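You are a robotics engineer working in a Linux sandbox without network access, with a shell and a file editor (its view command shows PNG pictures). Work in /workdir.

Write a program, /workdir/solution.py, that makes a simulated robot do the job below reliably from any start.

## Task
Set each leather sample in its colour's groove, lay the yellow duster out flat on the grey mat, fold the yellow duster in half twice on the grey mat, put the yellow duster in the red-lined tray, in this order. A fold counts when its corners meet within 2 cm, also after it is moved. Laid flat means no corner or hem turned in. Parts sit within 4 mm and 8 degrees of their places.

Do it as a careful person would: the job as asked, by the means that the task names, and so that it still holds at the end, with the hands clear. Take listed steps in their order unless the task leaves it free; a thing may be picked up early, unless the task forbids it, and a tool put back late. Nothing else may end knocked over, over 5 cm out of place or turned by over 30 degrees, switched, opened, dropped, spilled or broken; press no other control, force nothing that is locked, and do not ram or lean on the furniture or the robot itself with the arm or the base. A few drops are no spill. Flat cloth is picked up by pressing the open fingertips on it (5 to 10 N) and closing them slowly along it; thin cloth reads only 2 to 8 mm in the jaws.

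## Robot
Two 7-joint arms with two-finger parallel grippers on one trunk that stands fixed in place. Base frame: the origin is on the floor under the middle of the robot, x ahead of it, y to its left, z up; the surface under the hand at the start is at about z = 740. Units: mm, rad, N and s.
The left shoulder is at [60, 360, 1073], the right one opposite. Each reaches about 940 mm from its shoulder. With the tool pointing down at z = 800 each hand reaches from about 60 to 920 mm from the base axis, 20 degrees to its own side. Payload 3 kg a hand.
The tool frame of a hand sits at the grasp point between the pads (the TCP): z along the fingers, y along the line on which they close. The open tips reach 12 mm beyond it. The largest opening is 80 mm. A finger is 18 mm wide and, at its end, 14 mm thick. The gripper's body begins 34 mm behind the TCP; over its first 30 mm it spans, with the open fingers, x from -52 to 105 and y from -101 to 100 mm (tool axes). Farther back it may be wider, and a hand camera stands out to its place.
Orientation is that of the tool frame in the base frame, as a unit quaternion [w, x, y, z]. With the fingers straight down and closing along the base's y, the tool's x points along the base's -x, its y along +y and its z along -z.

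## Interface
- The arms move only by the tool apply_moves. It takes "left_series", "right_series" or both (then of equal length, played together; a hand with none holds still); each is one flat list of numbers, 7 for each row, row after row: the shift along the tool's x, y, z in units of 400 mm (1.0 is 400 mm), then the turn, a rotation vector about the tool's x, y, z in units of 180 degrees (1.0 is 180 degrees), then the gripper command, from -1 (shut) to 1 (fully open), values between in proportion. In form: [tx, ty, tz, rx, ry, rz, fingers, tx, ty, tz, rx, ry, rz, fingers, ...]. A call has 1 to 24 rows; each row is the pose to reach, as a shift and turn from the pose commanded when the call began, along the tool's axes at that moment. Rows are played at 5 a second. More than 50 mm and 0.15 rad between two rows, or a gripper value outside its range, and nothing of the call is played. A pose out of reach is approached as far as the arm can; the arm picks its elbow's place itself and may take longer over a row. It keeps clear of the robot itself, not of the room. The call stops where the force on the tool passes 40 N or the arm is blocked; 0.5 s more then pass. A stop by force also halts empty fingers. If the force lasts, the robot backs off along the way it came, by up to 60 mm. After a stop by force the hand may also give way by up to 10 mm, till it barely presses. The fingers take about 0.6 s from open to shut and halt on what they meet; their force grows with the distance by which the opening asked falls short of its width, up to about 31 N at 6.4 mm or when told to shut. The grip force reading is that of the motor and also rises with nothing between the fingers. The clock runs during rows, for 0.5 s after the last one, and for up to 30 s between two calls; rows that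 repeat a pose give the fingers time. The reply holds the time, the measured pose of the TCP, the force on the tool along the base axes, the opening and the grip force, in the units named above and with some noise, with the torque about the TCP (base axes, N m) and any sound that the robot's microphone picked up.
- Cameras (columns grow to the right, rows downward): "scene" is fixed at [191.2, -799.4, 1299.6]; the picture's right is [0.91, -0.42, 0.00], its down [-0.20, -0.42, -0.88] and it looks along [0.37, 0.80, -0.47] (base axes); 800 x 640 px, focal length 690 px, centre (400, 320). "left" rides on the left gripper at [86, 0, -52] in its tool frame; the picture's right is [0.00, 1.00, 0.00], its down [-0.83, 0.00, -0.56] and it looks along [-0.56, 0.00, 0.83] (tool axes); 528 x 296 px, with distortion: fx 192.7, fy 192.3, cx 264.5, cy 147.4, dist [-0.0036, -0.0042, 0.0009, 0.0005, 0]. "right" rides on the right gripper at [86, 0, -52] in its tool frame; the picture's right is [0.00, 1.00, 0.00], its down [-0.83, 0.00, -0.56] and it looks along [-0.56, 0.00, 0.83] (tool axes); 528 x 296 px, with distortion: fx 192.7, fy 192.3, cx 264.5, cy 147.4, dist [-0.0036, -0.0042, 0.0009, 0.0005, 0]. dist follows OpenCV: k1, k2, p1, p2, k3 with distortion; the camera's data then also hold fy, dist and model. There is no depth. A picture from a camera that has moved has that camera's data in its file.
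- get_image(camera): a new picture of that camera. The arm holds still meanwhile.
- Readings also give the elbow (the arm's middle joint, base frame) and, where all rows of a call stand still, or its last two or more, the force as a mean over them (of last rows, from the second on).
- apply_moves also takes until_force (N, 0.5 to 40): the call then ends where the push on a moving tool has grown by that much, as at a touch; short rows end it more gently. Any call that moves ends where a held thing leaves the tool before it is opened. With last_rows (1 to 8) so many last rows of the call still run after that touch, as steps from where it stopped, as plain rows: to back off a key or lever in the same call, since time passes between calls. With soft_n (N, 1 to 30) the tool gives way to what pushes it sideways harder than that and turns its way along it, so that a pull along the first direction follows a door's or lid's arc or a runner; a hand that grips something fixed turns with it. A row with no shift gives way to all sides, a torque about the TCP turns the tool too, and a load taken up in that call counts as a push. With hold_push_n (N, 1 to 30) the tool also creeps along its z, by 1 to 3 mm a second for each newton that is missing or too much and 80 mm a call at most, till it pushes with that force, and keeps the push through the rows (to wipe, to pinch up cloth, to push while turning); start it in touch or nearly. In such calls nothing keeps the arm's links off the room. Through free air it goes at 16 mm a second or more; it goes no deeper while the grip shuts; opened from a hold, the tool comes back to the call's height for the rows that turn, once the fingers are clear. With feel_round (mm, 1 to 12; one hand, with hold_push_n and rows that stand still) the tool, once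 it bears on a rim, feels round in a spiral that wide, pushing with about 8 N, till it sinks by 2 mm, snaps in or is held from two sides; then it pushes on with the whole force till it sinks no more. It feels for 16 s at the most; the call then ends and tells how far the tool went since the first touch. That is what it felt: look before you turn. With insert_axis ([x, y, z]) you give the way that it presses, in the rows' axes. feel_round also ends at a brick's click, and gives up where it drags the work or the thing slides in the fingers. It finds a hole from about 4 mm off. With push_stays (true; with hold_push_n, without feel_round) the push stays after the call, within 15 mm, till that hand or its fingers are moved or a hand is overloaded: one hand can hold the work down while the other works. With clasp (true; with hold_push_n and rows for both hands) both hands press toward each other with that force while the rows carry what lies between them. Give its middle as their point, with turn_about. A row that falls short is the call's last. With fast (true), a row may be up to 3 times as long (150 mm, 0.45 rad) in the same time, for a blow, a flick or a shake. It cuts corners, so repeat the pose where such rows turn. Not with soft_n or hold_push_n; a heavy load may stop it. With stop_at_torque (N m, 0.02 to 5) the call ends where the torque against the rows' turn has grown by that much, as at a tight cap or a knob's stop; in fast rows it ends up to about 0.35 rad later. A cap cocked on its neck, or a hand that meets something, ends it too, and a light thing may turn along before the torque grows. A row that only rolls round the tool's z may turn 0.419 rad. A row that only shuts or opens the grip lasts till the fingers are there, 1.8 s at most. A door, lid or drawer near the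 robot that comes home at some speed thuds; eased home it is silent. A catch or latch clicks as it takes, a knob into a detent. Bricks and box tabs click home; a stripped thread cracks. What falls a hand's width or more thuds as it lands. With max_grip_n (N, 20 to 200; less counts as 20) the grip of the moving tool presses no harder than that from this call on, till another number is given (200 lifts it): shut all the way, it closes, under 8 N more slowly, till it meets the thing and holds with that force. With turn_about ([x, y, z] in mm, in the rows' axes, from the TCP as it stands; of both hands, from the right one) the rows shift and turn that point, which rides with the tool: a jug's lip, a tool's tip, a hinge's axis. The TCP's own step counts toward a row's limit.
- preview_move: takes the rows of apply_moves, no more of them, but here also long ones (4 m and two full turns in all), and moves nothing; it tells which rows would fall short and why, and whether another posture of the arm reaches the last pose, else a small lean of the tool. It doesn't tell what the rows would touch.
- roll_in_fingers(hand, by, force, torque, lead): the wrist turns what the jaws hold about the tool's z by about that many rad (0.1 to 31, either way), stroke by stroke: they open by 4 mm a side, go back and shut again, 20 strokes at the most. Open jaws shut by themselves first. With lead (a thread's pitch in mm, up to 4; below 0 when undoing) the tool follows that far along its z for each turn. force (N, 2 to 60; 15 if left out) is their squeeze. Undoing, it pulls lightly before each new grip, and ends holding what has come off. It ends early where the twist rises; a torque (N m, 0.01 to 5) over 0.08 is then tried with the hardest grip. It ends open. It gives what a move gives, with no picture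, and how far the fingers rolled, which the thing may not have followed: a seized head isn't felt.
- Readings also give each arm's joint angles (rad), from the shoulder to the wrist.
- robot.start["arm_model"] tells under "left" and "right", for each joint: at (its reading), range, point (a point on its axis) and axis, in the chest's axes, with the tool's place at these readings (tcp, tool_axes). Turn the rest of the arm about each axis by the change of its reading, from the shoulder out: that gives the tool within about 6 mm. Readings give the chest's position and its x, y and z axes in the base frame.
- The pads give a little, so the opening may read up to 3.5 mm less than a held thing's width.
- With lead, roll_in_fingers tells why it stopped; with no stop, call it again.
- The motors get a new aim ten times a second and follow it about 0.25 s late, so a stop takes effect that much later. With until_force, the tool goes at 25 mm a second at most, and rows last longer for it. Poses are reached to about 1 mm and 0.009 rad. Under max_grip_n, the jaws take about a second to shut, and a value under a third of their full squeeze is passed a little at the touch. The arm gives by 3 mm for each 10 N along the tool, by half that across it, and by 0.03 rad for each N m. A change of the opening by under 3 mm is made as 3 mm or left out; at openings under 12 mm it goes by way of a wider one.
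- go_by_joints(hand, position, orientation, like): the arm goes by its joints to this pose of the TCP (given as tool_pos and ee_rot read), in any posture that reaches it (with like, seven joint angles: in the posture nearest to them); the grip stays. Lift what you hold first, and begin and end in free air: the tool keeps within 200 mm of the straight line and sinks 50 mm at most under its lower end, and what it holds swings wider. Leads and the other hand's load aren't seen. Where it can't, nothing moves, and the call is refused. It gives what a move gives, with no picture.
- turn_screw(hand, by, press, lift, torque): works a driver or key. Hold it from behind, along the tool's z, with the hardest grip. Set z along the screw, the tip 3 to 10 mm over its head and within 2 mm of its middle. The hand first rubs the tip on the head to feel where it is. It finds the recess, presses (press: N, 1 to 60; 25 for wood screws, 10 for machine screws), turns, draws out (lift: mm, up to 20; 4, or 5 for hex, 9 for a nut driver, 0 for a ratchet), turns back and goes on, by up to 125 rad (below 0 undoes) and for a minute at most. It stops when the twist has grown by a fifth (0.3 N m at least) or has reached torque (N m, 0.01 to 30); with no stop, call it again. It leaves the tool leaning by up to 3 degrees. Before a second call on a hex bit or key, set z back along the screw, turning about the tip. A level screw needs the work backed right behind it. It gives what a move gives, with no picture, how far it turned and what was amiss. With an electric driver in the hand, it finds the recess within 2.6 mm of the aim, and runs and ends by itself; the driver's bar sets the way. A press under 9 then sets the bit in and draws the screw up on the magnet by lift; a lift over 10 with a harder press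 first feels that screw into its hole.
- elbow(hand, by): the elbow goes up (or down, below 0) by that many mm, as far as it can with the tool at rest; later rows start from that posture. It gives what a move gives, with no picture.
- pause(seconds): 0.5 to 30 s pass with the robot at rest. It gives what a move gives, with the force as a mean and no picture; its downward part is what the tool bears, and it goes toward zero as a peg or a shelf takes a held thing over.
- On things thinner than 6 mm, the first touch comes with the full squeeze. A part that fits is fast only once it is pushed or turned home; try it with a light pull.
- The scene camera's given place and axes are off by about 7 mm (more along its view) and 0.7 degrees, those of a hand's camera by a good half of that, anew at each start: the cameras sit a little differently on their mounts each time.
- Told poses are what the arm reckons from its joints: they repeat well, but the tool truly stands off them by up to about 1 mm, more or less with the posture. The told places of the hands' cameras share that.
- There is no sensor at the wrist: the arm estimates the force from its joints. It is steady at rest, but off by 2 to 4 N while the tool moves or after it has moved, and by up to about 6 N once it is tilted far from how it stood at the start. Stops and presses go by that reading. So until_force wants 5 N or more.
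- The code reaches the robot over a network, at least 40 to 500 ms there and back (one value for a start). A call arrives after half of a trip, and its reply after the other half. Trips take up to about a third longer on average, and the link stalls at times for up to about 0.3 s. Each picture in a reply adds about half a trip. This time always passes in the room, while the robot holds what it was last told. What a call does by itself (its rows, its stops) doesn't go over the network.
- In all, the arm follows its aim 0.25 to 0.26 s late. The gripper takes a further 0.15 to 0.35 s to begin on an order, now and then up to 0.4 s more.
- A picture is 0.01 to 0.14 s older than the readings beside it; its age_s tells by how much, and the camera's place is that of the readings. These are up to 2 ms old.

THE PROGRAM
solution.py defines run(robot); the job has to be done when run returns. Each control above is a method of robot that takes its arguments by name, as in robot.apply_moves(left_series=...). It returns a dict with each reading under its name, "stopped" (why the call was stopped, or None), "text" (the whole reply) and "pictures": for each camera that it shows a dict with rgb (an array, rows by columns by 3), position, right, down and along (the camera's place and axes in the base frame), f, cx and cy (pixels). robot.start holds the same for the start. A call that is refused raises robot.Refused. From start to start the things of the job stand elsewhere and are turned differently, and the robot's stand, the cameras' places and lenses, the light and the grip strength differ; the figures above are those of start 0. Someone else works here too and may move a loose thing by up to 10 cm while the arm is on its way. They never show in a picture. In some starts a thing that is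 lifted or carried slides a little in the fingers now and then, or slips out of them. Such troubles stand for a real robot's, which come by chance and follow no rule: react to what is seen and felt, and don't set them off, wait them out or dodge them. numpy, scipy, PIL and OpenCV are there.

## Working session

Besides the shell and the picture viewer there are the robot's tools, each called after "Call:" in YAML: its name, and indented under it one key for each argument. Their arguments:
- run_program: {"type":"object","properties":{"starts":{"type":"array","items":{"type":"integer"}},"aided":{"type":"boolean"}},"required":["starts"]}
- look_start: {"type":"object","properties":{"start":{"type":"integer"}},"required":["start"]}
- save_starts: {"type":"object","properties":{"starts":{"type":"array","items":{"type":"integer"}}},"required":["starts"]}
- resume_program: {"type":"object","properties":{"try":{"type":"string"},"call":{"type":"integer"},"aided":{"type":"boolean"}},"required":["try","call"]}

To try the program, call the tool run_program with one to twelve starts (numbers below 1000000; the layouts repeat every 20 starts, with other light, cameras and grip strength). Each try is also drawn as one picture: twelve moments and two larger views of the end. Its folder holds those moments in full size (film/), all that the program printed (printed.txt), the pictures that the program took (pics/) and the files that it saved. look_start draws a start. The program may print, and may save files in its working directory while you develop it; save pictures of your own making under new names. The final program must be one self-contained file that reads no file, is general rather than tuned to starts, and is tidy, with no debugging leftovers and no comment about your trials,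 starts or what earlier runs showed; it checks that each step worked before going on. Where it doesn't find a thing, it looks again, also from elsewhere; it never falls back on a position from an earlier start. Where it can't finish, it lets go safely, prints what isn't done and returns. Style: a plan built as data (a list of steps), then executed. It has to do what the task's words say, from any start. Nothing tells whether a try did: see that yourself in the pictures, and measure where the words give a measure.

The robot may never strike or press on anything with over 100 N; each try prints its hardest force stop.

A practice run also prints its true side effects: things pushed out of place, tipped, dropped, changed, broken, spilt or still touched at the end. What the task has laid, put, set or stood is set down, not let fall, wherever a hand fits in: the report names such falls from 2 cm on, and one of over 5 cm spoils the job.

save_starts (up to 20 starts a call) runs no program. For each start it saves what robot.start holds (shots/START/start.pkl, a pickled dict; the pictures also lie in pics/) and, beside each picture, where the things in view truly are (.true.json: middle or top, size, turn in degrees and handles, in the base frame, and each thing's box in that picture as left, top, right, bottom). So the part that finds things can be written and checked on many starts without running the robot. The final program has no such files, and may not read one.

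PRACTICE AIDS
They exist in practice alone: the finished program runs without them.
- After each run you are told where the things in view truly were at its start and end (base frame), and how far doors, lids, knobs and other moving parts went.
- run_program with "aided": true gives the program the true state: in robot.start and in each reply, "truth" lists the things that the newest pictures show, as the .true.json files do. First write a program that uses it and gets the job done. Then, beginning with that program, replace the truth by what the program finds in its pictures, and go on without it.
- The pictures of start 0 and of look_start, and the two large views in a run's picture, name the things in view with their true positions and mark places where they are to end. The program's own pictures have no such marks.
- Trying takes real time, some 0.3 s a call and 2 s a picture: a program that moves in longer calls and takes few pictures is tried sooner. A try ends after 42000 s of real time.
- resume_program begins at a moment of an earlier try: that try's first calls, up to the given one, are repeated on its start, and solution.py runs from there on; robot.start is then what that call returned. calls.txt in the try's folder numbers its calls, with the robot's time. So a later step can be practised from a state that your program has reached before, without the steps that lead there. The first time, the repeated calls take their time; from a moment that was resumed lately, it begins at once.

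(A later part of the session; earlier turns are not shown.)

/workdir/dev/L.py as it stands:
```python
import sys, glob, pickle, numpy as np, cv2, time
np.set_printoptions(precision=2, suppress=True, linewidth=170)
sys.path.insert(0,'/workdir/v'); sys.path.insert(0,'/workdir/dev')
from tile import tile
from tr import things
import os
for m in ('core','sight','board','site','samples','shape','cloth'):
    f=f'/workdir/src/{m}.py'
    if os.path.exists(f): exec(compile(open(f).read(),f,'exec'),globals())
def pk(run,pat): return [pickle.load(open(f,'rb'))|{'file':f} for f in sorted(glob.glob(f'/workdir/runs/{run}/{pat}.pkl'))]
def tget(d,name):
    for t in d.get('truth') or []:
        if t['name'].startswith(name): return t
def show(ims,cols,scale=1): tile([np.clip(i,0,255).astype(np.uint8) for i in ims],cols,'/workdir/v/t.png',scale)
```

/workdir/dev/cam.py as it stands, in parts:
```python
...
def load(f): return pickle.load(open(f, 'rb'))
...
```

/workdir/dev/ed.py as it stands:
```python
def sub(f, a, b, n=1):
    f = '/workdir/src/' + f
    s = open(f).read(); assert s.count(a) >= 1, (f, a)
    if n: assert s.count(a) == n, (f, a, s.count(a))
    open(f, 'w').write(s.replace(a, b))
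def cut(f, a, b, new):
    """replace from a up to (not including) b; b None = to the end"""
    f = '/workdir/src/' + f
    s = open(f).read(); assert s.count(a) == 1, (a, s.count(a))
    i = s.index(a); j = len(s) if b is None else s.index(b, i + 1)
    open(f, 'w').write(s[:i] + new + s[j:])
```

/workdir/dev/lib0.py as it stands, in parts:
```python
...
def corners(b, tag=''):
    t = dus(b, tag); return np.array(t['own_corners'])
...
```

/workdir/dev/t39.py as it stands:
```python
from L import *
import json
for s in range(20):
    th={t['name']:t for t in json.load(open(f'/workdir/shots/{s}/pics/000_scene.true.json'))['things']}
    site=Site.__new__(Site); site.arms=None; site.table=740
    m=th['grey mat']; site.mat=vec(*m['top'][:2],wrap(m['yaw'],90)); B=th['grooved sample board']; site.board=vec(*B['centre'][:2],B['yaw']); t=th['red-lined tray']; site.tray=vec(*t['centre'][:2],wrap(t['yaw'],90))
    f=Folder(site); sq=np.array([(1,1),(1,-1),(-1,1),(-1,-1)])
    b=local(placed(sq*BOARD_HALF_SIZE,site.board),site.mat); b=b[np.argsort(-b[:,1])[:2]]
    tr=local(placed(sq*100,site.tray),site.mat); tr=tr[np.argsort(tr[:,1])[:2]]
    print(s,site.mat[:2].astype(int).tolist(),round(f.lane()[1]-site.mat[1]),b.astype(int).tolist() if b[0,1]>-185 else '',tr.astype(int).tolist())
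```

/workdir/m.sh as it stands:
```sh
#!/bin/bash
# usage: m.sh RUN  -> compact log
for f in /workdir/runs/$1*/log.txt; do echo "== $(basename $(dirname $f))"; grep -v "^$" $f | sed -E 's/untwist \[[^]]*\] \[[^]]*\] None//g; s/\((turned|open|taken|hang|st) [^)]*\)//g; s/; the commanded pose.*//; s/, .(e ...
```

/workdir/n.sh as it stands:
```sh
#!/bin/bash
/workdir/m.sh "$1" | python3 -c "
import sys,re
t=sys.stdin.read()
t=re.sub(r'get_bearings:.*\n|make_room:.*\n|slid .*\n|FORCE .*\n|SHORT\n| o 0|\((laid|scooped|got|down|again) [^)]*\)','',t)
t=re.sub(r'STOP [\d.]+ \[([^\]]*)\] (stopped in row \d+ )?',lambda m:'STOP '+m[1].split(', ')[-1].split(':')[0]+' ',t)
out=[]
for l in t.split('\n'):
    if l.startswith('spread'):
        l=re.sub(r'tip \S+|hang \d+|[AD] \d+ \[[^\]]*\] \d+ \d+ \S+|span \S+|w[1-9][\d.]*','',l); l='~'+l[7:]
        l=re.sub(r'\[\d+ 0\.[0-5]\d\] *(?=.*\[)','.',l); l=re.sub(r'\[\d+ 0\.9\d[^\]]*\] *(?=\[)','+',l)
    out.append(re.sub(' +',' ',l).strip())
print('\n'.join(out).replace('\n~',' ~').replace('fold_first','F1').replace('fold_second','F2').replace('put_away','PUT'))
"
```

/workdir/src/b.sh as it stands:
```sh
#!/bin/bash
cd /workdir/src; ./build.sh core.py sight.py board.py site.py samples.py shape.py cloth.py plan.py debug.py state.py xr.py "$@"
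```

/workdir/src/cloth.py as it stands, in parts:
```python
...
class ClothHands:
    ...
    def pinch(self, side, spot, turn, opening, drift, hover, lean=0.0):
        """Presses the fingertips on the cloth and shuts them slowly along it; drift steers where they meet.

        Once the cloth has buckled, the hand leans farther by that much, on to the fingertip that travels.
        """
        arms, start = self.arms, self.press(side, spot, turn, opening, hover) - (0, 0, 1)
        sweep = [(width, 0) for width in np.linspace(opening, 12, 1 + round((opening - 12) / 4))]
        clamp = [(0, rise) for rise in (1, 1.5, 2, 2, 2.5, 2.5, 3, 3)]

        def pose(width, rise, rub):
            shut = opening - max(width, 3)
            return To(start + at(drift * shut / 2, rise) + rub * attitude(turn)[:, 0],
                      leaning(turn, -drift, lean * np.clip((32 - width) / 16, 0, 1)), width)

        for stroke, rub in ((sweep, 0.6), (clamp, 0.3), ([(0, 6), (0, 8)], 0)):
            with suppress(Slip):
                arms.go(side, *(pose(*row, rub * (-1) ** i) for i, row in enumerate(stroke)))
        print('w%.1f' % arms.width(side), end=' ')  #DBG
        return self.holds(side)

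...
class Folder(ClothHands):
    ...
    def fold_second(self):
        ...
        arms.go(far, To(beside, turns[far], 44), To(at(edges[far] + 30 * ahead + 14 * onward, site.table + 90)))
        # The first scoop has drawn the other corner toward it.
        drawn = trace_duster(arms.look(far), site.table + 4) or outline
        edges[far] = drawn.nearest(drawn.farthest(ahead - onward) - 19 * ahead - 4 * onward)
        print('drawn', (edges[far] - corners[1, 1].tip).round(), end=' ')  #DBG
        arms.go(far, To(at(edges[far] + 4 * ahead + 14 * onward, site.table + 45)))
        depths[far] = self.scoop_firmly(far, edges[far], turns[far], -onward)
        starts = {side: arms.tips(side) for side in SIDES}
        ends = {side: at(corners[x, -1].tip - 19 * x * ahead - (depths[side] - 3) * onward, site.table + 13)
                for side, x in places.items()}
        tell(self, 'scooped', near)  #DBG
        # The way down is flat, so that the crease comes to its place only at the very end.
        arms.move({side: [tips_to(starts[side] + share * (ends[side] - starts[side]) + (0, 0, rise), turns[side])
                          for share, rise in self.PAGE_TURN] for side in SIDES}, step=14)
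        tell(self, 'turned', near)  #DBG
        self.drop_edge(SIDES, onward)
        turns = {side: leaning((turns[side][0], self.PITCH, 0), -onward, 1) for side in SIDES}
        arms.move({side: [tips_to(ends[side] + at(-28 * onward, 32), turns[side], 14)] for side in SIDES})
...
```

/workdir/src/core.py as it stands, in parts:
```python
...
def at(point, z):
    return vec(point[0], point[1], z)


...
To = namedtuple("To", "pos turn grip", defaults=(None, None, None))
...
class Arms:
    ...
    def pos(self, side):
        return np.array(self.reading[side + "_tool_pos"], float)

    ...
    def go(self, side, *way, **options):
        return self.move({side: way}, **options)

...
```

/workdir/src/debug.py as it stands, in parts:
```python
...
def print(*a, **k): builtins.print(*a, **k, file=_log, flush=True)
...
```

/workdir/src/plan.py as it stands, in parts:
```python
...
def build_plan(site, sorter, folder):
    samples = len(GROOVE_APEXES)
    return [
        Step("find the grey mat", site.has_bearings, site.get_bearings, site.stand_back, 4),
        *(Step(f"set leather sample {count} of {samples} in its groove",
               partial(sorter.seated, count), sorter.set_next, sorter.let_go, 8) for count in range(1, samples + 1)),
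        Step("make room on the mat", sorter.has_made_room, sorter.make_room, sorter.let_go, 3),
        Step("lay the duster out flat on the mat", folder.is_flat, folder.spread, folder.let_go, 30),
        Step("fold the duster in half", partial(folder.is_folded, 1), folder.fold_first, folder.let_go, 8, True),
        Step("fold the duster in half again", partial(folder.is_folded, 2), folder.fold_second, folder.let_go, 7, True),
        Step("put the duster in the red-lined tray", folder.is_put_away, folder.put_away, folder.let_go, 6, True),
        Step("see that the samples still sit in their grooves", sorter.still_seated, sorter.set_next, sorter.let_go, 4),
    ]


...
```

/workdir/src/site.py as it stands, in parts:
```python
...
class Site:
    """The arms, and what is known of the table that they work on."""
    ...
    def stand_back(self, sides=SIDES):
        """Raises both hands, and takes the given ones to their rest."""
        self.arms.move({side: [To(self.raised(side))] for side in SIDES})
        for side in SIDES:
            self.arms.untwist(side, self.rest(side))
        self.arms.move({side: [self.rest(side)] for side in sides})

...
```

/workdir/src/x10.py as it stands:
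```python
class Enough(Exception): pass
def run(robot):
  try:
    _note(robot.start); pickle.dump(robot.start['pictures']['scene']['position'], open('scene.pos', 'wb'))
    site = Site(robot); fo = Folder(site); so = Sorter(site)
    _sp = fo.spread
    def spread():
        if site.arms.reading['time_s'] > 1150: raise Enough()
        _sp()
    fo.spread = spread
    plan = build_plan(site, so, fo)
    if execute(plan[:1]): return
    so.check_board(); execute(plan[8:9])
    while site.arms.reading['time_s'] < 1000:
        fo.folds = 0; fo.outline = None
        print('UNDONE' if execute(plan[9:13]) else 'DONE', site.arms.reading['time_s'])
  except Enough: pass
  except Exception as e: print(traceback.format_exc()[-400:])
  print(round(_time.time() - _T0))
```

```bash
cd /workdir; ./n.sh 116 | grep -v "^F2" | cut -c1-900
```

```text
== 116_start41 ~ ..[19 0.89] ~ ++[22 0.97 297x299 k3 d4]
F1: w2.2 w1.9 [24 0.49 149x301 r0 d5 T2 -1,-5,7 T1 -3,-6,0] s0,0 s0,0
F1: w2.2 w2.2 [41 0.49 150x299 r0 d4 T2 -3,-5,5 T1 -2,-3,1] s0,0 s0,0
F1: w2.2 w1.9 [59 0.49 150x302 r0 d6 T2 -2,-7,0 T1 2,-1,0] s0,0 s0,5
[65 0.25 151x150 r1006 d3 T2 -4,-9,-3 T1 -3,-30,-25 B1 -4,-30,-26 max 40] ~ 2683
== 116_start44 ~ ..[19 0.93 299x295 k-26 d33] ~ ++[22 0.96 296x297 k3 d4]
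F1: w2.1 w2.4 [24 0.50 159x301 r129 d11 T2 28,4,3 T1 -4,2,1] s0,4 ~ [26 0.86] ~ ++[29 0.98 297x302 k2 d3]
F1: w2.4 w2.4 [31 0.49 149x304 r0 d4 T2 -1,-5,0 T1 -3,-7,0] s0,0 s0,0
PUT: [42 0.26 155x153 r0 d4 T2 1,-1,-2 T1 -9,3,-13 B1 -7,12,-13 max 19] w4.2 [45 0.26 155x159 r0 d4 T2 4,-1,-3 T1 -1,-12,-12 B1 -7,-12,-15 max 20] s4,11 ~ w0.0 w0.0 w0.0 !the fingers did not catch the cloth
[47 0.23] ~ ..[51 0.89] ~ ++[54 0.97 298x300 k-1 d7]
F1: w2.1 w2.1 [56 0.49 149x302 r0 d6 T2 -2,-8,0 T1 -1,-4,0] s0,0 s0,5
F1: w2.1 w2.4 [73 0.49 150x303 r0 d4 T2 -1,-7,1 T1 -1,-4,0] s0,0 s0,6
== 116_start46 ~ STOP trail (left hand): the held thing left the tool
w4.0 hang 200 [18 0.15] A 118 [18. 46.] 0 191 #0:11 !no corner has come free ~ ..[24 0.82] ~ [25 0.84] ~ ++[28 0.96 296x298 k1 d4]
F1: w2.3 w2.0 [30 0.49 149x307 r0 d6 T2 -1,-11,0 T1 12,-4,10] s0,0 s0,8
w4.6 hang 200 [45 0.13] A 55 [52. 68.] 9 167 #2:9 !no corner has come free ~ [49 0.14] !no corner has come free ~ [53 0.21] STOP take_corner (right hand): the held thing left the tool
w2.6 span 197>196 [54 0.32] D 92 [183. 130.] 3 237 #1:2 STOP spread an arm cant follow the way
[55 0.35] ~ .[58 0.22] !no second corner has come free
[60 0.22] ~ w0.0 w0.0 ..[64 0.69] ~ ++[67 0.96 296x296 k-4 d7] ~ 2946
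== 116_start47 ~ ..[19 0.69] ~ [20 0.95 297x295 k9 d7] ~ STOP take_corner (left hand): the force on the tool passed its limit at 47 N
[21 0.93 289x299 k7 d8] ~ STOP take_corner (right hand): the force on the tool passed its limit at 54 N
[22 0.93 290x301 k12 d11] ~ w0.4 ..[26 0.69] ~ [28 0.38] ~ w0.0 ..[32 0.72] ~ ++[35 0.95 294x298 k5 d6] ~ STOP take_corner (right hand): the force on the tool passed its limit at 56 N
[36 0.94 295x295 k14 d8] ~ +++[40 0.97 296x298 k-3 d4]
F1: w2.1 w2.1 [42 0.47 148x303 r0 d13 T2 -41,-5,4 T1 4,13,16] s0,0 s0,0
== 116_start48 ~ ..[23 0.41] ~ STOP glance an arm cant follow the way
[25 0.36] A 102 [157. 33.] 2 350 #2:6 w2.3 span 315>320 [26 0.38] D 99 [ 52. 206.] 2 262 #1:2 w2.1 span 236>245 [27 0.74] ~ ++[30 0.97 297x298 k2 d5]
F1: w2.3 w2.4 [32 0.48 149x302 r93 d6 T2 15,-6,-6 T1 0,-3,4] s0,0 s0,0
F1: w2.0 w2.2 [50 0.49 149x301 r0 d4 T2 0,-10,1 T1 2,-4,2] s0,0 s0,0
PUT: [61 0.25 153x151 r0 d3 T2 6,0,0 T1 2,-2,-7 B1 -3,8,-11 max 16] w3.9 [64 0.26 151x160 r26 d5 T2 2,5,1 T1 1,-10,-10 B1 -8,-12,-12 max 24] s0,12 ~ w0.0 w0.9 [67 0.23] STOP open_up (right hand): the held thing left the tool ~ ..[73 0.46] ~ STOP glance an arm cant follow the way
[75 0.38] A 35 [ 59. 141.] 0 366 #0:4 w2.3 span 341>344 [76 0.47] D 91 [243. 257.] 11 274 #3:15 w2.1 span 248>264 [77 0.79] ~ 2712
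== 116_start52 ~ ..[22 0.75] ~ STOP take_corner (left hand): the force on the tool passed its limit at 66 N
STOP persist (left hand): the force on the tool passed its limit at 50 N
While letting go: stopped in row 1 (left hand): the force on the tool passed its limit at 50 N ~ w0.0 w0.9 [25 0.75] .[27 0.49] ~ ..[31 0.83] ~ [32 0.90] ~ ++[35 0.98 297x300 k4 d8]
F1: w2.2 w2.2 [37 0.47 148x311 r99 d8 T2 -30,-13,9 T1 -19,-12,4] s0,0 ~ [39 0.75] ~ [40 0.86] ~ ++[43 0.98 298x299 k-7 d7] ~ ++[46 0.98 298x302 k4 d7]
F1: w1.9 w1.9 [48 0.50 150x304 r0 d4 T2 -2,-4,7 T1 -1,-2,2] s0,0 s0,0
w3.4 [54 0.26 157x154 r0 d6 T2 17,-5,-11 T1 -9,11,-12 B1 -8,14,-14 max 32] [55 0.26 157x154 r0 d5 T2 14,-5,-10 T1 -10,13,-11 B1 -9,16,-13 max 31] s0,0 o [-1. 20.] ~ ..[60 0.71] ~ ++[63 0.98 299x298 k3 d6] ~ 2615
== 116_start53 ~ ..[20 0.85] ~ ++[23 0.97 299x298 k3 d6]
F1: w2.1 w2.4 [25 0.49 149x301 r0 d3 T2 -4,-9,2 T1 -12,-16,0] s0,0 s0,0
F1: w2.1 w2.4 [41 0.50 156x303 r31 d9 T2 28,6,0 T1 -3,9,6] s0,0 s24,0 ~ [44 0.82] ~ ++[47 0.97 296x299 k-0 d3]
F1: w2.1 w2.1 [49 0.49 150x301 r0 d7 T2 -1,-2,0 T1 0,-2,11] s0,0 s0,0
== 116_start55 ~ ..[19 0.79] ~ ++[22 0.98 298x298 k3 d3]
F1: w2.2 w2.2 [24 0.49 148x301 r0 d3 T2 -2,-9,0 T1 0,-6,0] s0,0 s0,0
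F1: w2.0 w2.2 [54 0.49 148x303 r0 d5 T2 -1,-9,0 T1 13,4,12] s9,0 s0,8
```

```bash
cd /workdir; ls runs/116_start47 | grep -v pkl; grep -n -i "force" runs/116_start47/calls.txt runs/116_start52/calls.txt | grep -i -v until_force | cut -c1-300 | head; python3 -c "
import pickle,glob
d=pickle.load(open(sorted(glob.glob('shots/*/start.pkl'))[0],'rb'))
m=d['arm_model']['left']
for k,v in m.items(): print(k, v if k!='joints' else '')
" | cut -c1-1500; grep -l "its limit" runs/1[01]*/log.txt runs/09*/log.txt
```

```text
calls.txt
film
film.png
log.txt
pics
printed.txt
scene.pos
solution.py
at [0.23283, -0.16214, 0.09634, 2.38325, 0.02147, 0.92206, 0.31521]
range [[-2.86234, 2.86234], [-1.72788, 1.72788], [-2.86234, 2.86234], [0.10472, 3.03687], [-2.86234, 2.86234], [-0.57596, 3.12414], [-3.64774, 2.07694]]
point [[60.0, 360.0, 0.0], [60.0, 360.0, 0.0], [10.3, 371.8, 311.9], [87.4, 345.4, 325.1], [424.7, 233.3, 158.1], [424.7, 233.3, 158.1], [508.1, 206.0, 50.9]]
axis [[0.0, 0.0, -1.0], [0.2308, 0.973, 0.0], [0.1571, -0.0373, -0.9869], [0.322, 0.9466, 0.0155], [-0.7561, 0.2473, 0.6059], [0.3097, 0.9508, -0.0016], [0.0025, 0.0008, 1.0]]
slides [False, False, False, False, False, False, False]
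tcp [507.9, 205.9, -49.1]
tool_axes [[-1.0, -0.0004, 0.0025], [-0.0004, 1.0, -0.0008], [-0.0025, -0.0008, -1.0]]
runs/105_start26/log.txt
runs/105_start32/log.txt
runs/106_start16/log.txt
runs/111_start52/log.txt
runs/112_start52/log.txt
runs/116_start47/log.txt
runs/116_start52/log.txt
runs/099_start17/log.txt
```

```bash
cd /workdir; for f in $(grep -l "its limit" runs/1[01]*/log.txt runs/09*/log.txt); do grep -A1 "its limit" $f | grep -v "^--\|^Could\|^While" | sed -E 's/.*STOP/STOP/; s/array//g; s/stopped in//; s/the force on the tool passed its limit at//; s/stop\); the comm.*//' | cut -c1-210 | sed "s#^#${f:5:11} #"; done; grep -n -B3 -A3 "N\b" runs/116_start47/calls.txt | head -20; sed -n 150,155p runs/116_start47/calls.txt
```

```text
105_start26 STOP 393.3 ['gather:1490', 'pinch:1499', 'catch:1530', 'take_corner:1548']  row 8 (right hand):  40 N (the readings are from after the
105_start26 [29 0.35] 
105_start26 STOP 1849.5 ['gather:1490', 'pinch:1499', 'catch:1530', 'take_corner:1548']  row 1 (right hand):  64 N (the readings are from after the
105_start26 [111 0.95 292x297 k-8 d6 f5,9,9,8] UNDONE 1860.5
105_start32 STOP 349.8 ['gather:1490', 'pinch:1499', 'catch:1530', 'take_corner:1548']  row 2 (left hand):  47 N (the readings are from after the 
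105_start32 [27 0.96 296x301 k6 d9 f3,3,3,2] 
105_start32 STOP 1390.9 ['gather:1490', 'pinch:1499', 'catch:1530', 'take_corner:1548']  row 1 (left hand):  54 N (the readings are from after the 
105_start32 [77 0.96 295x298 k2 d4 f4,6,3,4] UNDONE 1403.8
106_start16 STOP 662.9 ['go:308', 'trial:2130', 'run:2144', '<module>:75']  row 3 (left hand):  57 N (the readings are from after the 
106_start16 ways, *a, **k)
106_start16 <run_path>.Hitch:  row 3 (left hand):  57 N (the readings are from after the 
106_start16 
111_start52 STOP 945.3 ['go:308', 'pinch:1524', 'catch:1555', 'open_up:1727']  row 8 (left hand):  51 N (the readings are from after the 
111_start52 FORCE [('left', ([446. , 139.9, 756.6]), ([446. , 139.4, 758.2]), ([-47.,  -7.,   0.]), 10.8, [0.4, -0.2, 1.3], [0.316, 0.44, 0.115, 2.581, -0.337, 0.014, -0.063])] 
111_start52 untwist [-0.134, 0.705, 0.707, 1.813, -0.131, 0.86, -1.777] [-1.042, -0.806, 0.878, 2.756, 0.684, 1.084, -0.707] None [68 0.37] 
111_start52 STOP 1919.2 ['go:308', 'travel:858', 'press:1505', 'pat:1943']  row 11 (left hand):  54 N (the readings are from after the
111_start52 FORCE [('left', ([424.4, 368.5, 918.1]), ([339.7, 295.9, 759.8]), ([-49.,  -0.,  -0.]), 0.0, [-1.2, 0.8, 1.0], [0.276, 0.281, -0.25, 2.948, -0.747, -0.112, -0.082])]  
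111_start52 untwist [-0.344, -0.297, 0.705, 2.976, 0.482, 0.435, -0.965] [-0.365, -0.487, 0.026, 2.756, 0.016, 0.869, -0.351] None [114 0.27 169x154 r47 d15 f5,1,7,4 T2 35,-14,0 T1 18,-10,-9 B1 18,-18,-7 max 38] UNDONE 192
112_start52 STOP 596.2 ['go:313', 'pinch:1547', 'catch:1588', 'open_up:1763']  row 8 (left hand):  50 N (the readings are from after the 
112_start52 FORCE [('left', ([470.3, 132.8, 757. ]), ([470.4, 132.5, 757.3]), ([-57.,  -7.,   0.]), 10.8, [0.3, 0.1, 0.4], [0.675, 0.473, -0.073, 2.468, 0.656, 0.122, -1.042])] 
112_start52 [42 0.42] 
112_start52 STOP 734.8 ['go:313', 'pinch:1547', 'catch:1588', 'take_corner:1606']  row 2 (left hand):  48 N (the readings are from after the 
112_start52 FORCE [('left', ([380.7, 230.5, 756. ]), ([382.3, 230.9, 755.7]), ([-89.,   0.,   0.]), 2.5, [-0.8, 2.9, 7.2], [0.326, 0.325, -0.021, 2.815, -0.321, -0.002, -0.932])] 
112_start52 untwist [0.054, 0.105, 0.759, 2.595, -0.164, 0.478, -0.6] [-0.375, -0.552, 0.209, 2.798, 0.141, 0.892, -0.279] None [47 0.81] 
116_start47 STOP 246.2 ['go:313', 'pinch:1547', 'catch:1588', 'take_corner:1606']  row 3 (left hand):  47 N (the readings are from after the 
116_start47 FORCE [('left', ([352.5, 111.3, 755.5]), ([355.8, 110.8, 755.7]), ([-90.,   0.,  -0.]), 2.1, [0.2, -0.6, 1.0], [0.829, 0.365, -0.063, 2.697, 0.293, 0.091, -1.094])] 
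116_start47 untwist [1.264, -0.223, -0.702, 2.913, -0.34, 0.419, -0.681] [-0.284, -0.522, 0.042, 2.782, 0.028, 0.883, -0.265] None [21 0.93 289x299 k7 d8 f1,1,3,7] 
116_start47 STOP 282.5 ['go:313', 'pinch:1547', 'catch:1588', 'take_corner:1606']  row 1 (right hand):  54 N (the readings are from after the
116_start47 FORCE [('right', ([ 351.9, -137.2,  756.2]), ([ 352.9, -137.6,  755.8]), ([90.,  0., -0.]), 2.5, [-0.3, -0.1, 4.2], [0.527, 0.344, 0.035, 2.754, -0.375, 0.044, -0.635])]  
116_start47 [22 0.93 290x301 k12 d11 f2,1,5,9] 
116_start47 STOP 694.9 ['go:313', 'pinch:1547', 'catch:1588', 'take_corner:1606']  row 2 (right hand):  56 N (the readings are from after the
116_start47 FORCE [('right', ([ 318.2, -131.1,  756.2]), ([ 318.5, -131. ,  756.1]), ([86., -0.,  0.]), 1.7, [-0.9, -0.1, 1.0], [0.752, 0.319, 0.021, 2.824, 0.208, 0.0, -0.937])]  
116_start47 [36 0.94 295x295 k14 d8 f3,4,1,10] 
116_start52 STOP 206.2 ['go:313', 'pinch:1547', 'catch:1588', 'take_corner:1606']  row 9 (left hand):  66 N (the readings are from after the 
116_start52 FORCE [('left', ([378. , 225.6, 756.1]), ([389.1, 225.5, 756.4]), ([-94.,   0.,   0.]), 11.2, [-1.5, -0.9, 0.8], [0.565, 0.335, -0.051, 2.777, 0.52, 0.028, -1.644])] 
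116_start52 STOP 206.9 ['let_go:1647', 'persist:2052', 'execute:2074', 'run:2225']  row 1 (left hand):  50 N (the readings are from after the 
116_start52 FORCE [('left', ([389.1, 225.5, 756.4]), ([389. , 225.5, 757.3]), ([-94.,   0.,   0.]), 11.2, [-1.1, 0.1, 0.3], [0.569, 0.332, -0.054, 2.779, 0.518, 0.031, -1.642]), ('right', ([394.2, -52. , 829.7]), ([394.2, 
116_start52 [23 0.74] 
099_start17 STOP 401.9 ['go:291', 'travel:836', 'press:1440', 'tidy:1830']  row 2 (left hand):  71 N (the readings are from after the 
099_start17 [24 0.26 155x152 r0 d6 f6,1,3,2 T2 -2,6,1 T1 2,11,9 B1 -7,10,12 max 17] 
150 339.9 s apply_moves
151 342.5 s apply_moves
152 344.8 s apply_moves
153 346.0 s apply_moves
154 349.7 s apply_moves
155 353.5 s apply_moves
```

```bash
cd /workdir/src; cat > x27.py <<'E'
def run(robot):
  try:
    site = Site(robot); a = site.arms
    site.stand_back(['right'])
    for p, yaw in (((378, 225), -94), ((352, 111), -90)):
        a.go('left', To(at(p, 900), (yaw, 0, 0), 44), To(at(p, 775)))
        print(a.reading['left_joint angles'])
        s = a.pos('left')
        for k in range(6):
            t = a.reading['time_s']
            a.go('left', *(To(s + (k * 3 + i * 0.5, 0.6 * (-1) ** i, 0), (yaw, 0, 0), 44 - k * 6 - i) for i in range(6)))
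            print(round(a.reading['time_s'] - t, 1), a.pos('left'), a.reading['left_joint angles'], a.reading['left_ft_force'])
        a.go('left', To(at(p, 900)))
  except Exception as e: print(traceback.format_exc()[-300:])
E
./b.sh x27.py; python3 ../dev/t39.py 2>/dev/null | head -24
```

```text
built
0 [517, 60] -11  [[14, 202], [-185, 209]]
1 [567, 60] -11  [[3, 230], [-197, 230]]
2 [517, 10] 19 [[-173, -145], [-47, -165]] [[14, 197], [-185, 204]]
3 [567, 10] -6  [[-179, 205], [20, 212]]
4 [517, -140] 9  [[18, 223], [-182, 223]]
5 [567, 10] 33 [[-179, -118], [-53, -138]] [[-177, 197], [22, 204]]
6 [467, -90] 30 [[-75, -119], [-202, -141]] [[18, 194], [-181, 197]]
7 [467, 10] -6  [[8, 222], [-191, 225]]
8 [617, 10] 34 [[-76, -96], [-197, -138]] [[13, 227], [-186, 230]]
9 [467, 10] -6  [[18, 196], [-181, 199]]
10 [467, 10] -6  [[1, 215], [-199, 215]]
11 [517, -40] -1  [[1, 231], [-199, 231]]
12 [467, 60] 34 [[-76, -98], [-198, -135]] [[-186, 213], [12, 227]]
13 [467, -40] 32 [[-153, -128], [-29, -161]] [[-5, 206], [-204, 220]]
14 [567, -90] 4  [[9, 197], [-190, 200]]
15 [567, -90] 4  [[13, 233], [-187, 233]]
16 [567, -40] -1  [[-3, 206], [-202, 230]]
17 [567, 10] 34 [[-83, -103], [-204, -145]] [[-176, 208], [22, 226]]
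18 [567, -40] -1  [[-188, 225], [11, 228]]
19 [517, 60] -11  [[22, 210], [-178, 210]]
```

Call:
run_program:
  starts: [47]
  aided: true

```text
start 47: the program ran to its end; ended at 7 s after 2 calls; force stops 1, the hardest at 41 N; side effects: none; picture: runs/117_start47/film.png
truly, at the start (base frame, mm): grooved sample board middle [369.0, -308.0, 746.0], turned -90.0 degrees; tan leather sample middle [618.0, -331.0, 745.0], turned -99.0 degrees; black leather sample middle [506.0, -332.0, 745.0], turned -90.0 degrees; red leather sample middle [610.0, -214.0, 746.0], turned 174.0 degrees; teal leather sample middle [507.0, -218.0, 745.0], turned -106.0 degrees; brown studded leather sample middle [278.0, -276.0, 745.0], turned -1.0 degrees; silver glitter leather sample middle [496.0, -293.0, 745.0], turned -78.0 degrees; pink glitter leather sample middle [563.0, -394.0, 745.0], turned 97.0 degrees; yellow duster middle [630.0, 337.0, 755.0], its own corners [[705.0, 374.0, 741.0], [728.0, 296.0, 748.0], [556.0, 352.0, 741.0], [573.0, 405.0, 741.0]], 28% lying open; grey mat top [467.0, 10.0, 742.0], turned 90.0 degrees; cloth tray top [377.0, 334.0, 744.0], turned -91.0 degrees; sample leaflet middle [805.0, -232.0, 873.0], turned -86.0 degrees; red-lined tray middle [377.0, 334.0, 752.0], turned -91.0 degrees; folded teal t-shirt middle [422.0, -552.0, 771.0], turned -89.0 degrees; folded teal t-shirt middle [425.0, -548.0, 750.0], turned -91.0 degrees
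truly, at the end (base frame, mm): grooved sample board middle [369.0, -308.0, 746.0], turned -90.0 degrees; tan leather sample middle [618.0, -331.0, 745.0], turned -99.0 degrees; black leather sample middle [506.0, -332.0, 745.0], turned -90.0 degrees; red leather sample middle [610.0, -214.0, 746.0], turned 174.0 degrees; teal leather sample middle [507.0, -218.0, 745.0], turned -106.0 degrees; brown studded leather sample middle [278.0, -276.0, 745.0], turned -1.0 degrees; silver glitter leather sample middle [496.0, -293.0, 745.0], turned -78.0 degrees; pink glitter leather sample middle [563.0, -394.0, 745.0], turned 97.0 degrees; yellow duster middle [630.0, 337.0, 755.0], its own corners [[705.0, 374.0, 741.0], [728.0, 296.0, 748.0], [556.0, 352.0, 741.0], [573.0, 405.0, 741.0]], 28% lying open; grey mat top [467.0, 10.0, 742.0], turned 90.0 degrees; red-lined tray middle [377.0, 334.0, 752.0], turned -91.0 degrees; folded teal t-shirt middle [422.0, -552.0, 771.0], turned -89.0 degrees; folded teal t-shirt middle [425.0, -548.0, 750.0], turned -91.0 degrees; blue-lined tray middle [632.0, -555.0, 750.0], turned -90.0 degrees; pink tin middle [407.0, -755.0, 755.0], turned -90.0 degrees
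```

```bash
cd /workdir; cat runs/117*/log.txt
```

```text
STOP 6.7 ['go:313', 'run:2215', '<module>:75', '_run_code:88'] stopped in row 17 (left hand): the force on the tool passed its limit at 41 N (the readings are from after the
FORCE [('left', array([610.2, 184.2, 980.7]), array([376.9, 225.3, 776. ]), array([-94.,   0.,  -1.]), 44.1, [-0.4, 0.6, -1.5], [0.33, 0.229, 0.035, 2.848, -0.147, 0.077, -1.131])]  stop); the commanded pose is now the measured one
ays, *a, **k)
  File "solution.py", line 304, in move
    raise (Slip if "left the tool" in stopped else Hitch)(stopped)
<run_path>.Hitch: stopped in row 17 (left hand): the force on the tool passed its limit at 41 N (the readings are from after the stop); the commanded pose is now the measured one
```

```bash
cd /workdir/src; cat > x27.py <<'E'
def run(robot):
    site = Site(robot); a = site.arms
    site.stand_back(['right'])
    for p, yaw, z in (((360, 170), -94, 775), ((360, 170), -94, 753), ((352, 111), -90, 753)):
      try:
        a.go('left', To(at(p, 900), (yaw, 0, 0), 44), To(at(p, 770)))
        a.go('left', To(at(p, z)), step=2)
        print(a.reading['left_joint angles'])
        s = a.pos('left')
        for k in range(6):
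            t = a.reading['time_s']
            a.go('left', *(To(s + (k * 3 + i * 0.5, 0.6 * (-1) ** i, 0), (yaw, 0, 0), 44 - k * 6 - i) for i in range(6)))
            print(round(a.reading['time_s'] - t, 1), a.pos('left'), a.reading['left_joint angles'], a.reading['left_ft_force'])
      except Hitch as e: pass
      a.go('left', To(at(p, 900)))
E
./b.sh x27.py
```

```text
built
```

Call:
run_program:
  starts: [47]
  aided: true

```text
start 47: the program ran to its end; ended at 48 s after 22 calls; force stops 2, the hardest at 40 N; side effects: none; picture: runs/118_start47/film.png
truly, at the start (base frame, mm): grooved sample board middle [369.0, -308.0, 746.0], turned -90.0 degrees; tan leather sample middle [618.0, -331.0, 745.0], turned -99.0 degrees; black leather sample middle [506.0, -332.0, 745.0], turned -90.0 degrees; red leather sample middle [610.0, -214.0, 746.0], turned 174.0 degrees; teal leather sample middle [507.0, -218.0, 745.0], turned -106.0 degrees; brown studded leather sample middle [278.0, -276.0, 745.0], turned -1.0 degrees; silver glitter leather sample middle [496.0, -293.0, 745.0], turned -78.0 degrees; pink glitter leather sample middle [563.0, -394.0, 745.0], turned 97.0 degrees; yellow duster middle [630.0, 337.0, 755.0], its own corners [[705.0, 374.0, 741.0], [728.0, 296.0, 748.0], [556.0, 352.0, 741.0], [573.0, 405.0, 741.0]], 28% lying open; grey mat top [467.0, 10.0, 742.0], turned 90.0 degrees; cloth tray top [377.0, 334.0, 744.0], turned -91.0 degrees; sample leaflet middle [805.0, -232.0, 873.0], turned -86.0 degrees; red-lined tray middle [377.0, 334.0, 752.0], turned -91.0 degrees; folded teal t-shirt middle [422.0, -552.0, 771.0], turned -89.0 degrees; folded teal t-shirt middle [425.0, -548.0, 750.0], turned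 -91.0 degrees
truly, at the end (base frame, mm): grooved sample board middle [369.0, -308.0, 746.0], turned -90.0 degrees; tan leather sample middle [618.0, -331.0, 745.0], turned -99.0 degrees; black leather sample middle [506.0, -332.0, 745.0], turned -90.0 degrees; red leather sample middle [610.0, -214.0, 746.0], turned 174.0 degrees; teal leather sample middle [507.0, -218.0, 745.0], turned -106.0 degrees; brown studded leather sample middle [278.0, -276.0, 745.0], turned -1.0 degrees; silver glitter leather sample middle [496.0, -293.0, 745.0], turned -78.0 degrees; pink glitter leather sample middle [563.0, -394.0, 745.0], turned 97.0 degrees; yellow duster middle [630.0, 337.0, 755.0], its own corners [[705.0, 374.0, 741.0], [728.0, 296.0, 748.0], [556.0, 352.0, 741.0], [573.0, 405.0, 741.0]], 28% lying open; grey mat top [467.0, 10.0, 742.0], turned 90.0 degrees; cloth tray top [377.0, 334.0, 744.0], turned -91.0 degrees; folded teal t-shirt middle [422.0, -552.0, 771.0], turned -89.0 degrees; folded teal t-shirt middle [425.0, -548.0, 750.0], turned -91.0 degrees; red-lined tray middle [377.0, 334.0, 752.0], turned -91.0 degrees; blue-lined tray middle [632.0, -555.0, 750.0], turned -90.0 degrees; pink tin middle [407.0, -755.0, 755.0], turned -90.0 degrees
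```

```bash
cd /workdir; cat runs/118*/log.txt
```

```text
[0.433, 0.255, 0.072, 2.815, -0.237, 0.075, -0.901]
2.5 [363.4 169.4 774.4] [0.424, 0.257, 0.077, 2.806, -0.239, 0.08, -0.911] [0.1, 1.2, -1.4]
2.6 [366.3 169.2 774.4] [0.419, 0.26, 0.08, 2.8, -0.234, 0.086, -0.909] [0.3, 1.0, -0.9]
2.4 [368.4 169.3 773.7] [0.414, 0.265, 0.08, 2.794, -0.239, 0.086, -0.916] [-1.1, 0.9, -0.3]
2.0 [373.2 169.2 773.9] [0.407, 0.269, 0.082, 2.784, -0.234, 0.093, -0.918] [-0.9, 0.0, -0.3]
1.9 [374.7 169.2 773.9] [0.403, 0.271, 0.084, 2.779, -0.234, 0.094, -0.92] [-0.8, 0.3, 0.1]
2.0 [377.9 169.2 774. ] [0.393, 0.274, 0.089, 2.77, -0.236, 0.101, -0.932] [-1.6, -0.3, -1.8]
[0.449, 0.339, 0.023, 2.786, -0.382, 0.021, -0.794]
2.5 [362.6 169.3 754.2] [0.443, 0.34, 0.026, 2.779, -0.377, 0.026, -0.791] [-1.2, 1.6, 2.6]
1.9 [365.9 169.8 754. ] [0.433, 0.344, 0.033, 2.772, -0.377, 0.031, -0.798] [-1.1, 0.7, 4.1]
2.0 [368.5 169.6 754.1] [0.424, 0.346, 0.037, 2.763, -0.379, 0.037, -0.805] [-2.5, 0.2, 2.8]
STOP 35.2 ['go:313', 'run:2221', '<module>:75', '_run_code:88'] stopped in row 6 (left hand): the force on the tool passed its limit at 40 N (the readings are from after the 
FORCE [('left', array([368.5, 169.6, 754.1]), array([370.5, 169.9, 754.3]), array([-94.,   0.,  -0.]), 21.6, [1.2, 0.1, -0.4], [0.415, 0.347, 0.044, 2.759, -0.377, 0.044, -0.808])] stop); the commanded pose is now the measured one
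[0.419, 0.379, 0.152, 2.683, -0.6, 0.101, -0.421]
1.9 [354.3 110.6 754.3] [0.412, 0.382, 0.159, 2.677, -0.592, 0.106, -0.421] [-1.4, 1.9, 4.3]
STOP 45.6 ['go:313', 'run:2221', '<module>:75', '_run_code:88'] stopped in row 6 (left hand): the force on the tool passed its limit at 40 N (the readings are from after the 
FORCE [('left', array([354.3, 110.6, 754.3]), array([357.2, 110.9, 754.4]), array([-90.,   0.,  -0.]), 34.2, [-0.6, -0.4, -0.9], [0.401, 0.384, 0.164, 2.672, -0.588, 0.11, -0.428])] stop); the commanded pose is now the measured one
```

```bash
cd /workdir/src; cp cloth.py cloth_v7.bak; PYTHONPATH=../dev python3 - <<'E'
from ed import *
sub('cloth.py','''            with suppress(Slip):
                arms.go(side, *(pose(''','''            with suppress(Hitch):
                arms.go(side, *(pose(''')
sub('cloth.py','''        ends = {side: at(corners[x, -1].tip - 19 * x * ahead - (depths[side] - 3) * onward, site.table + 13)
                for side, x in places.items()}''','''        # The hem between the hands stays a little slack, or it would be pulled through the fingers.
        ends = {side: at(corners[x, -1].tip - (24 * x + 7) * ahead - (depths[side] - 1) * onward, site.table + 13)
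                for side, x in places.items()}''')
sub('plan.py','folder.let_go, 30)','folder.let_go, 60)')
sub('plan.py','folder.let_go, 8, True)','folder.let_go, 16, True)')
sub('plan.py','folder.let_go, 7, True)','folder.let_go, 12, True)')
sub('plan.py','folder.let_go, 6, True)','folder.let_go, 9, True)')
sub('x10.py','1150','1350'); sub('x10.py','< 1000','< 1200')
E
grep -n "Slip" *.py | grep -v "^x"; ./b.sh x10.py
```

```text
core.py:30:class Slip(Hitch):
core.py:304:                raise (Slip if "left the tool" in stopped else Hitch)(stopped)
built
```

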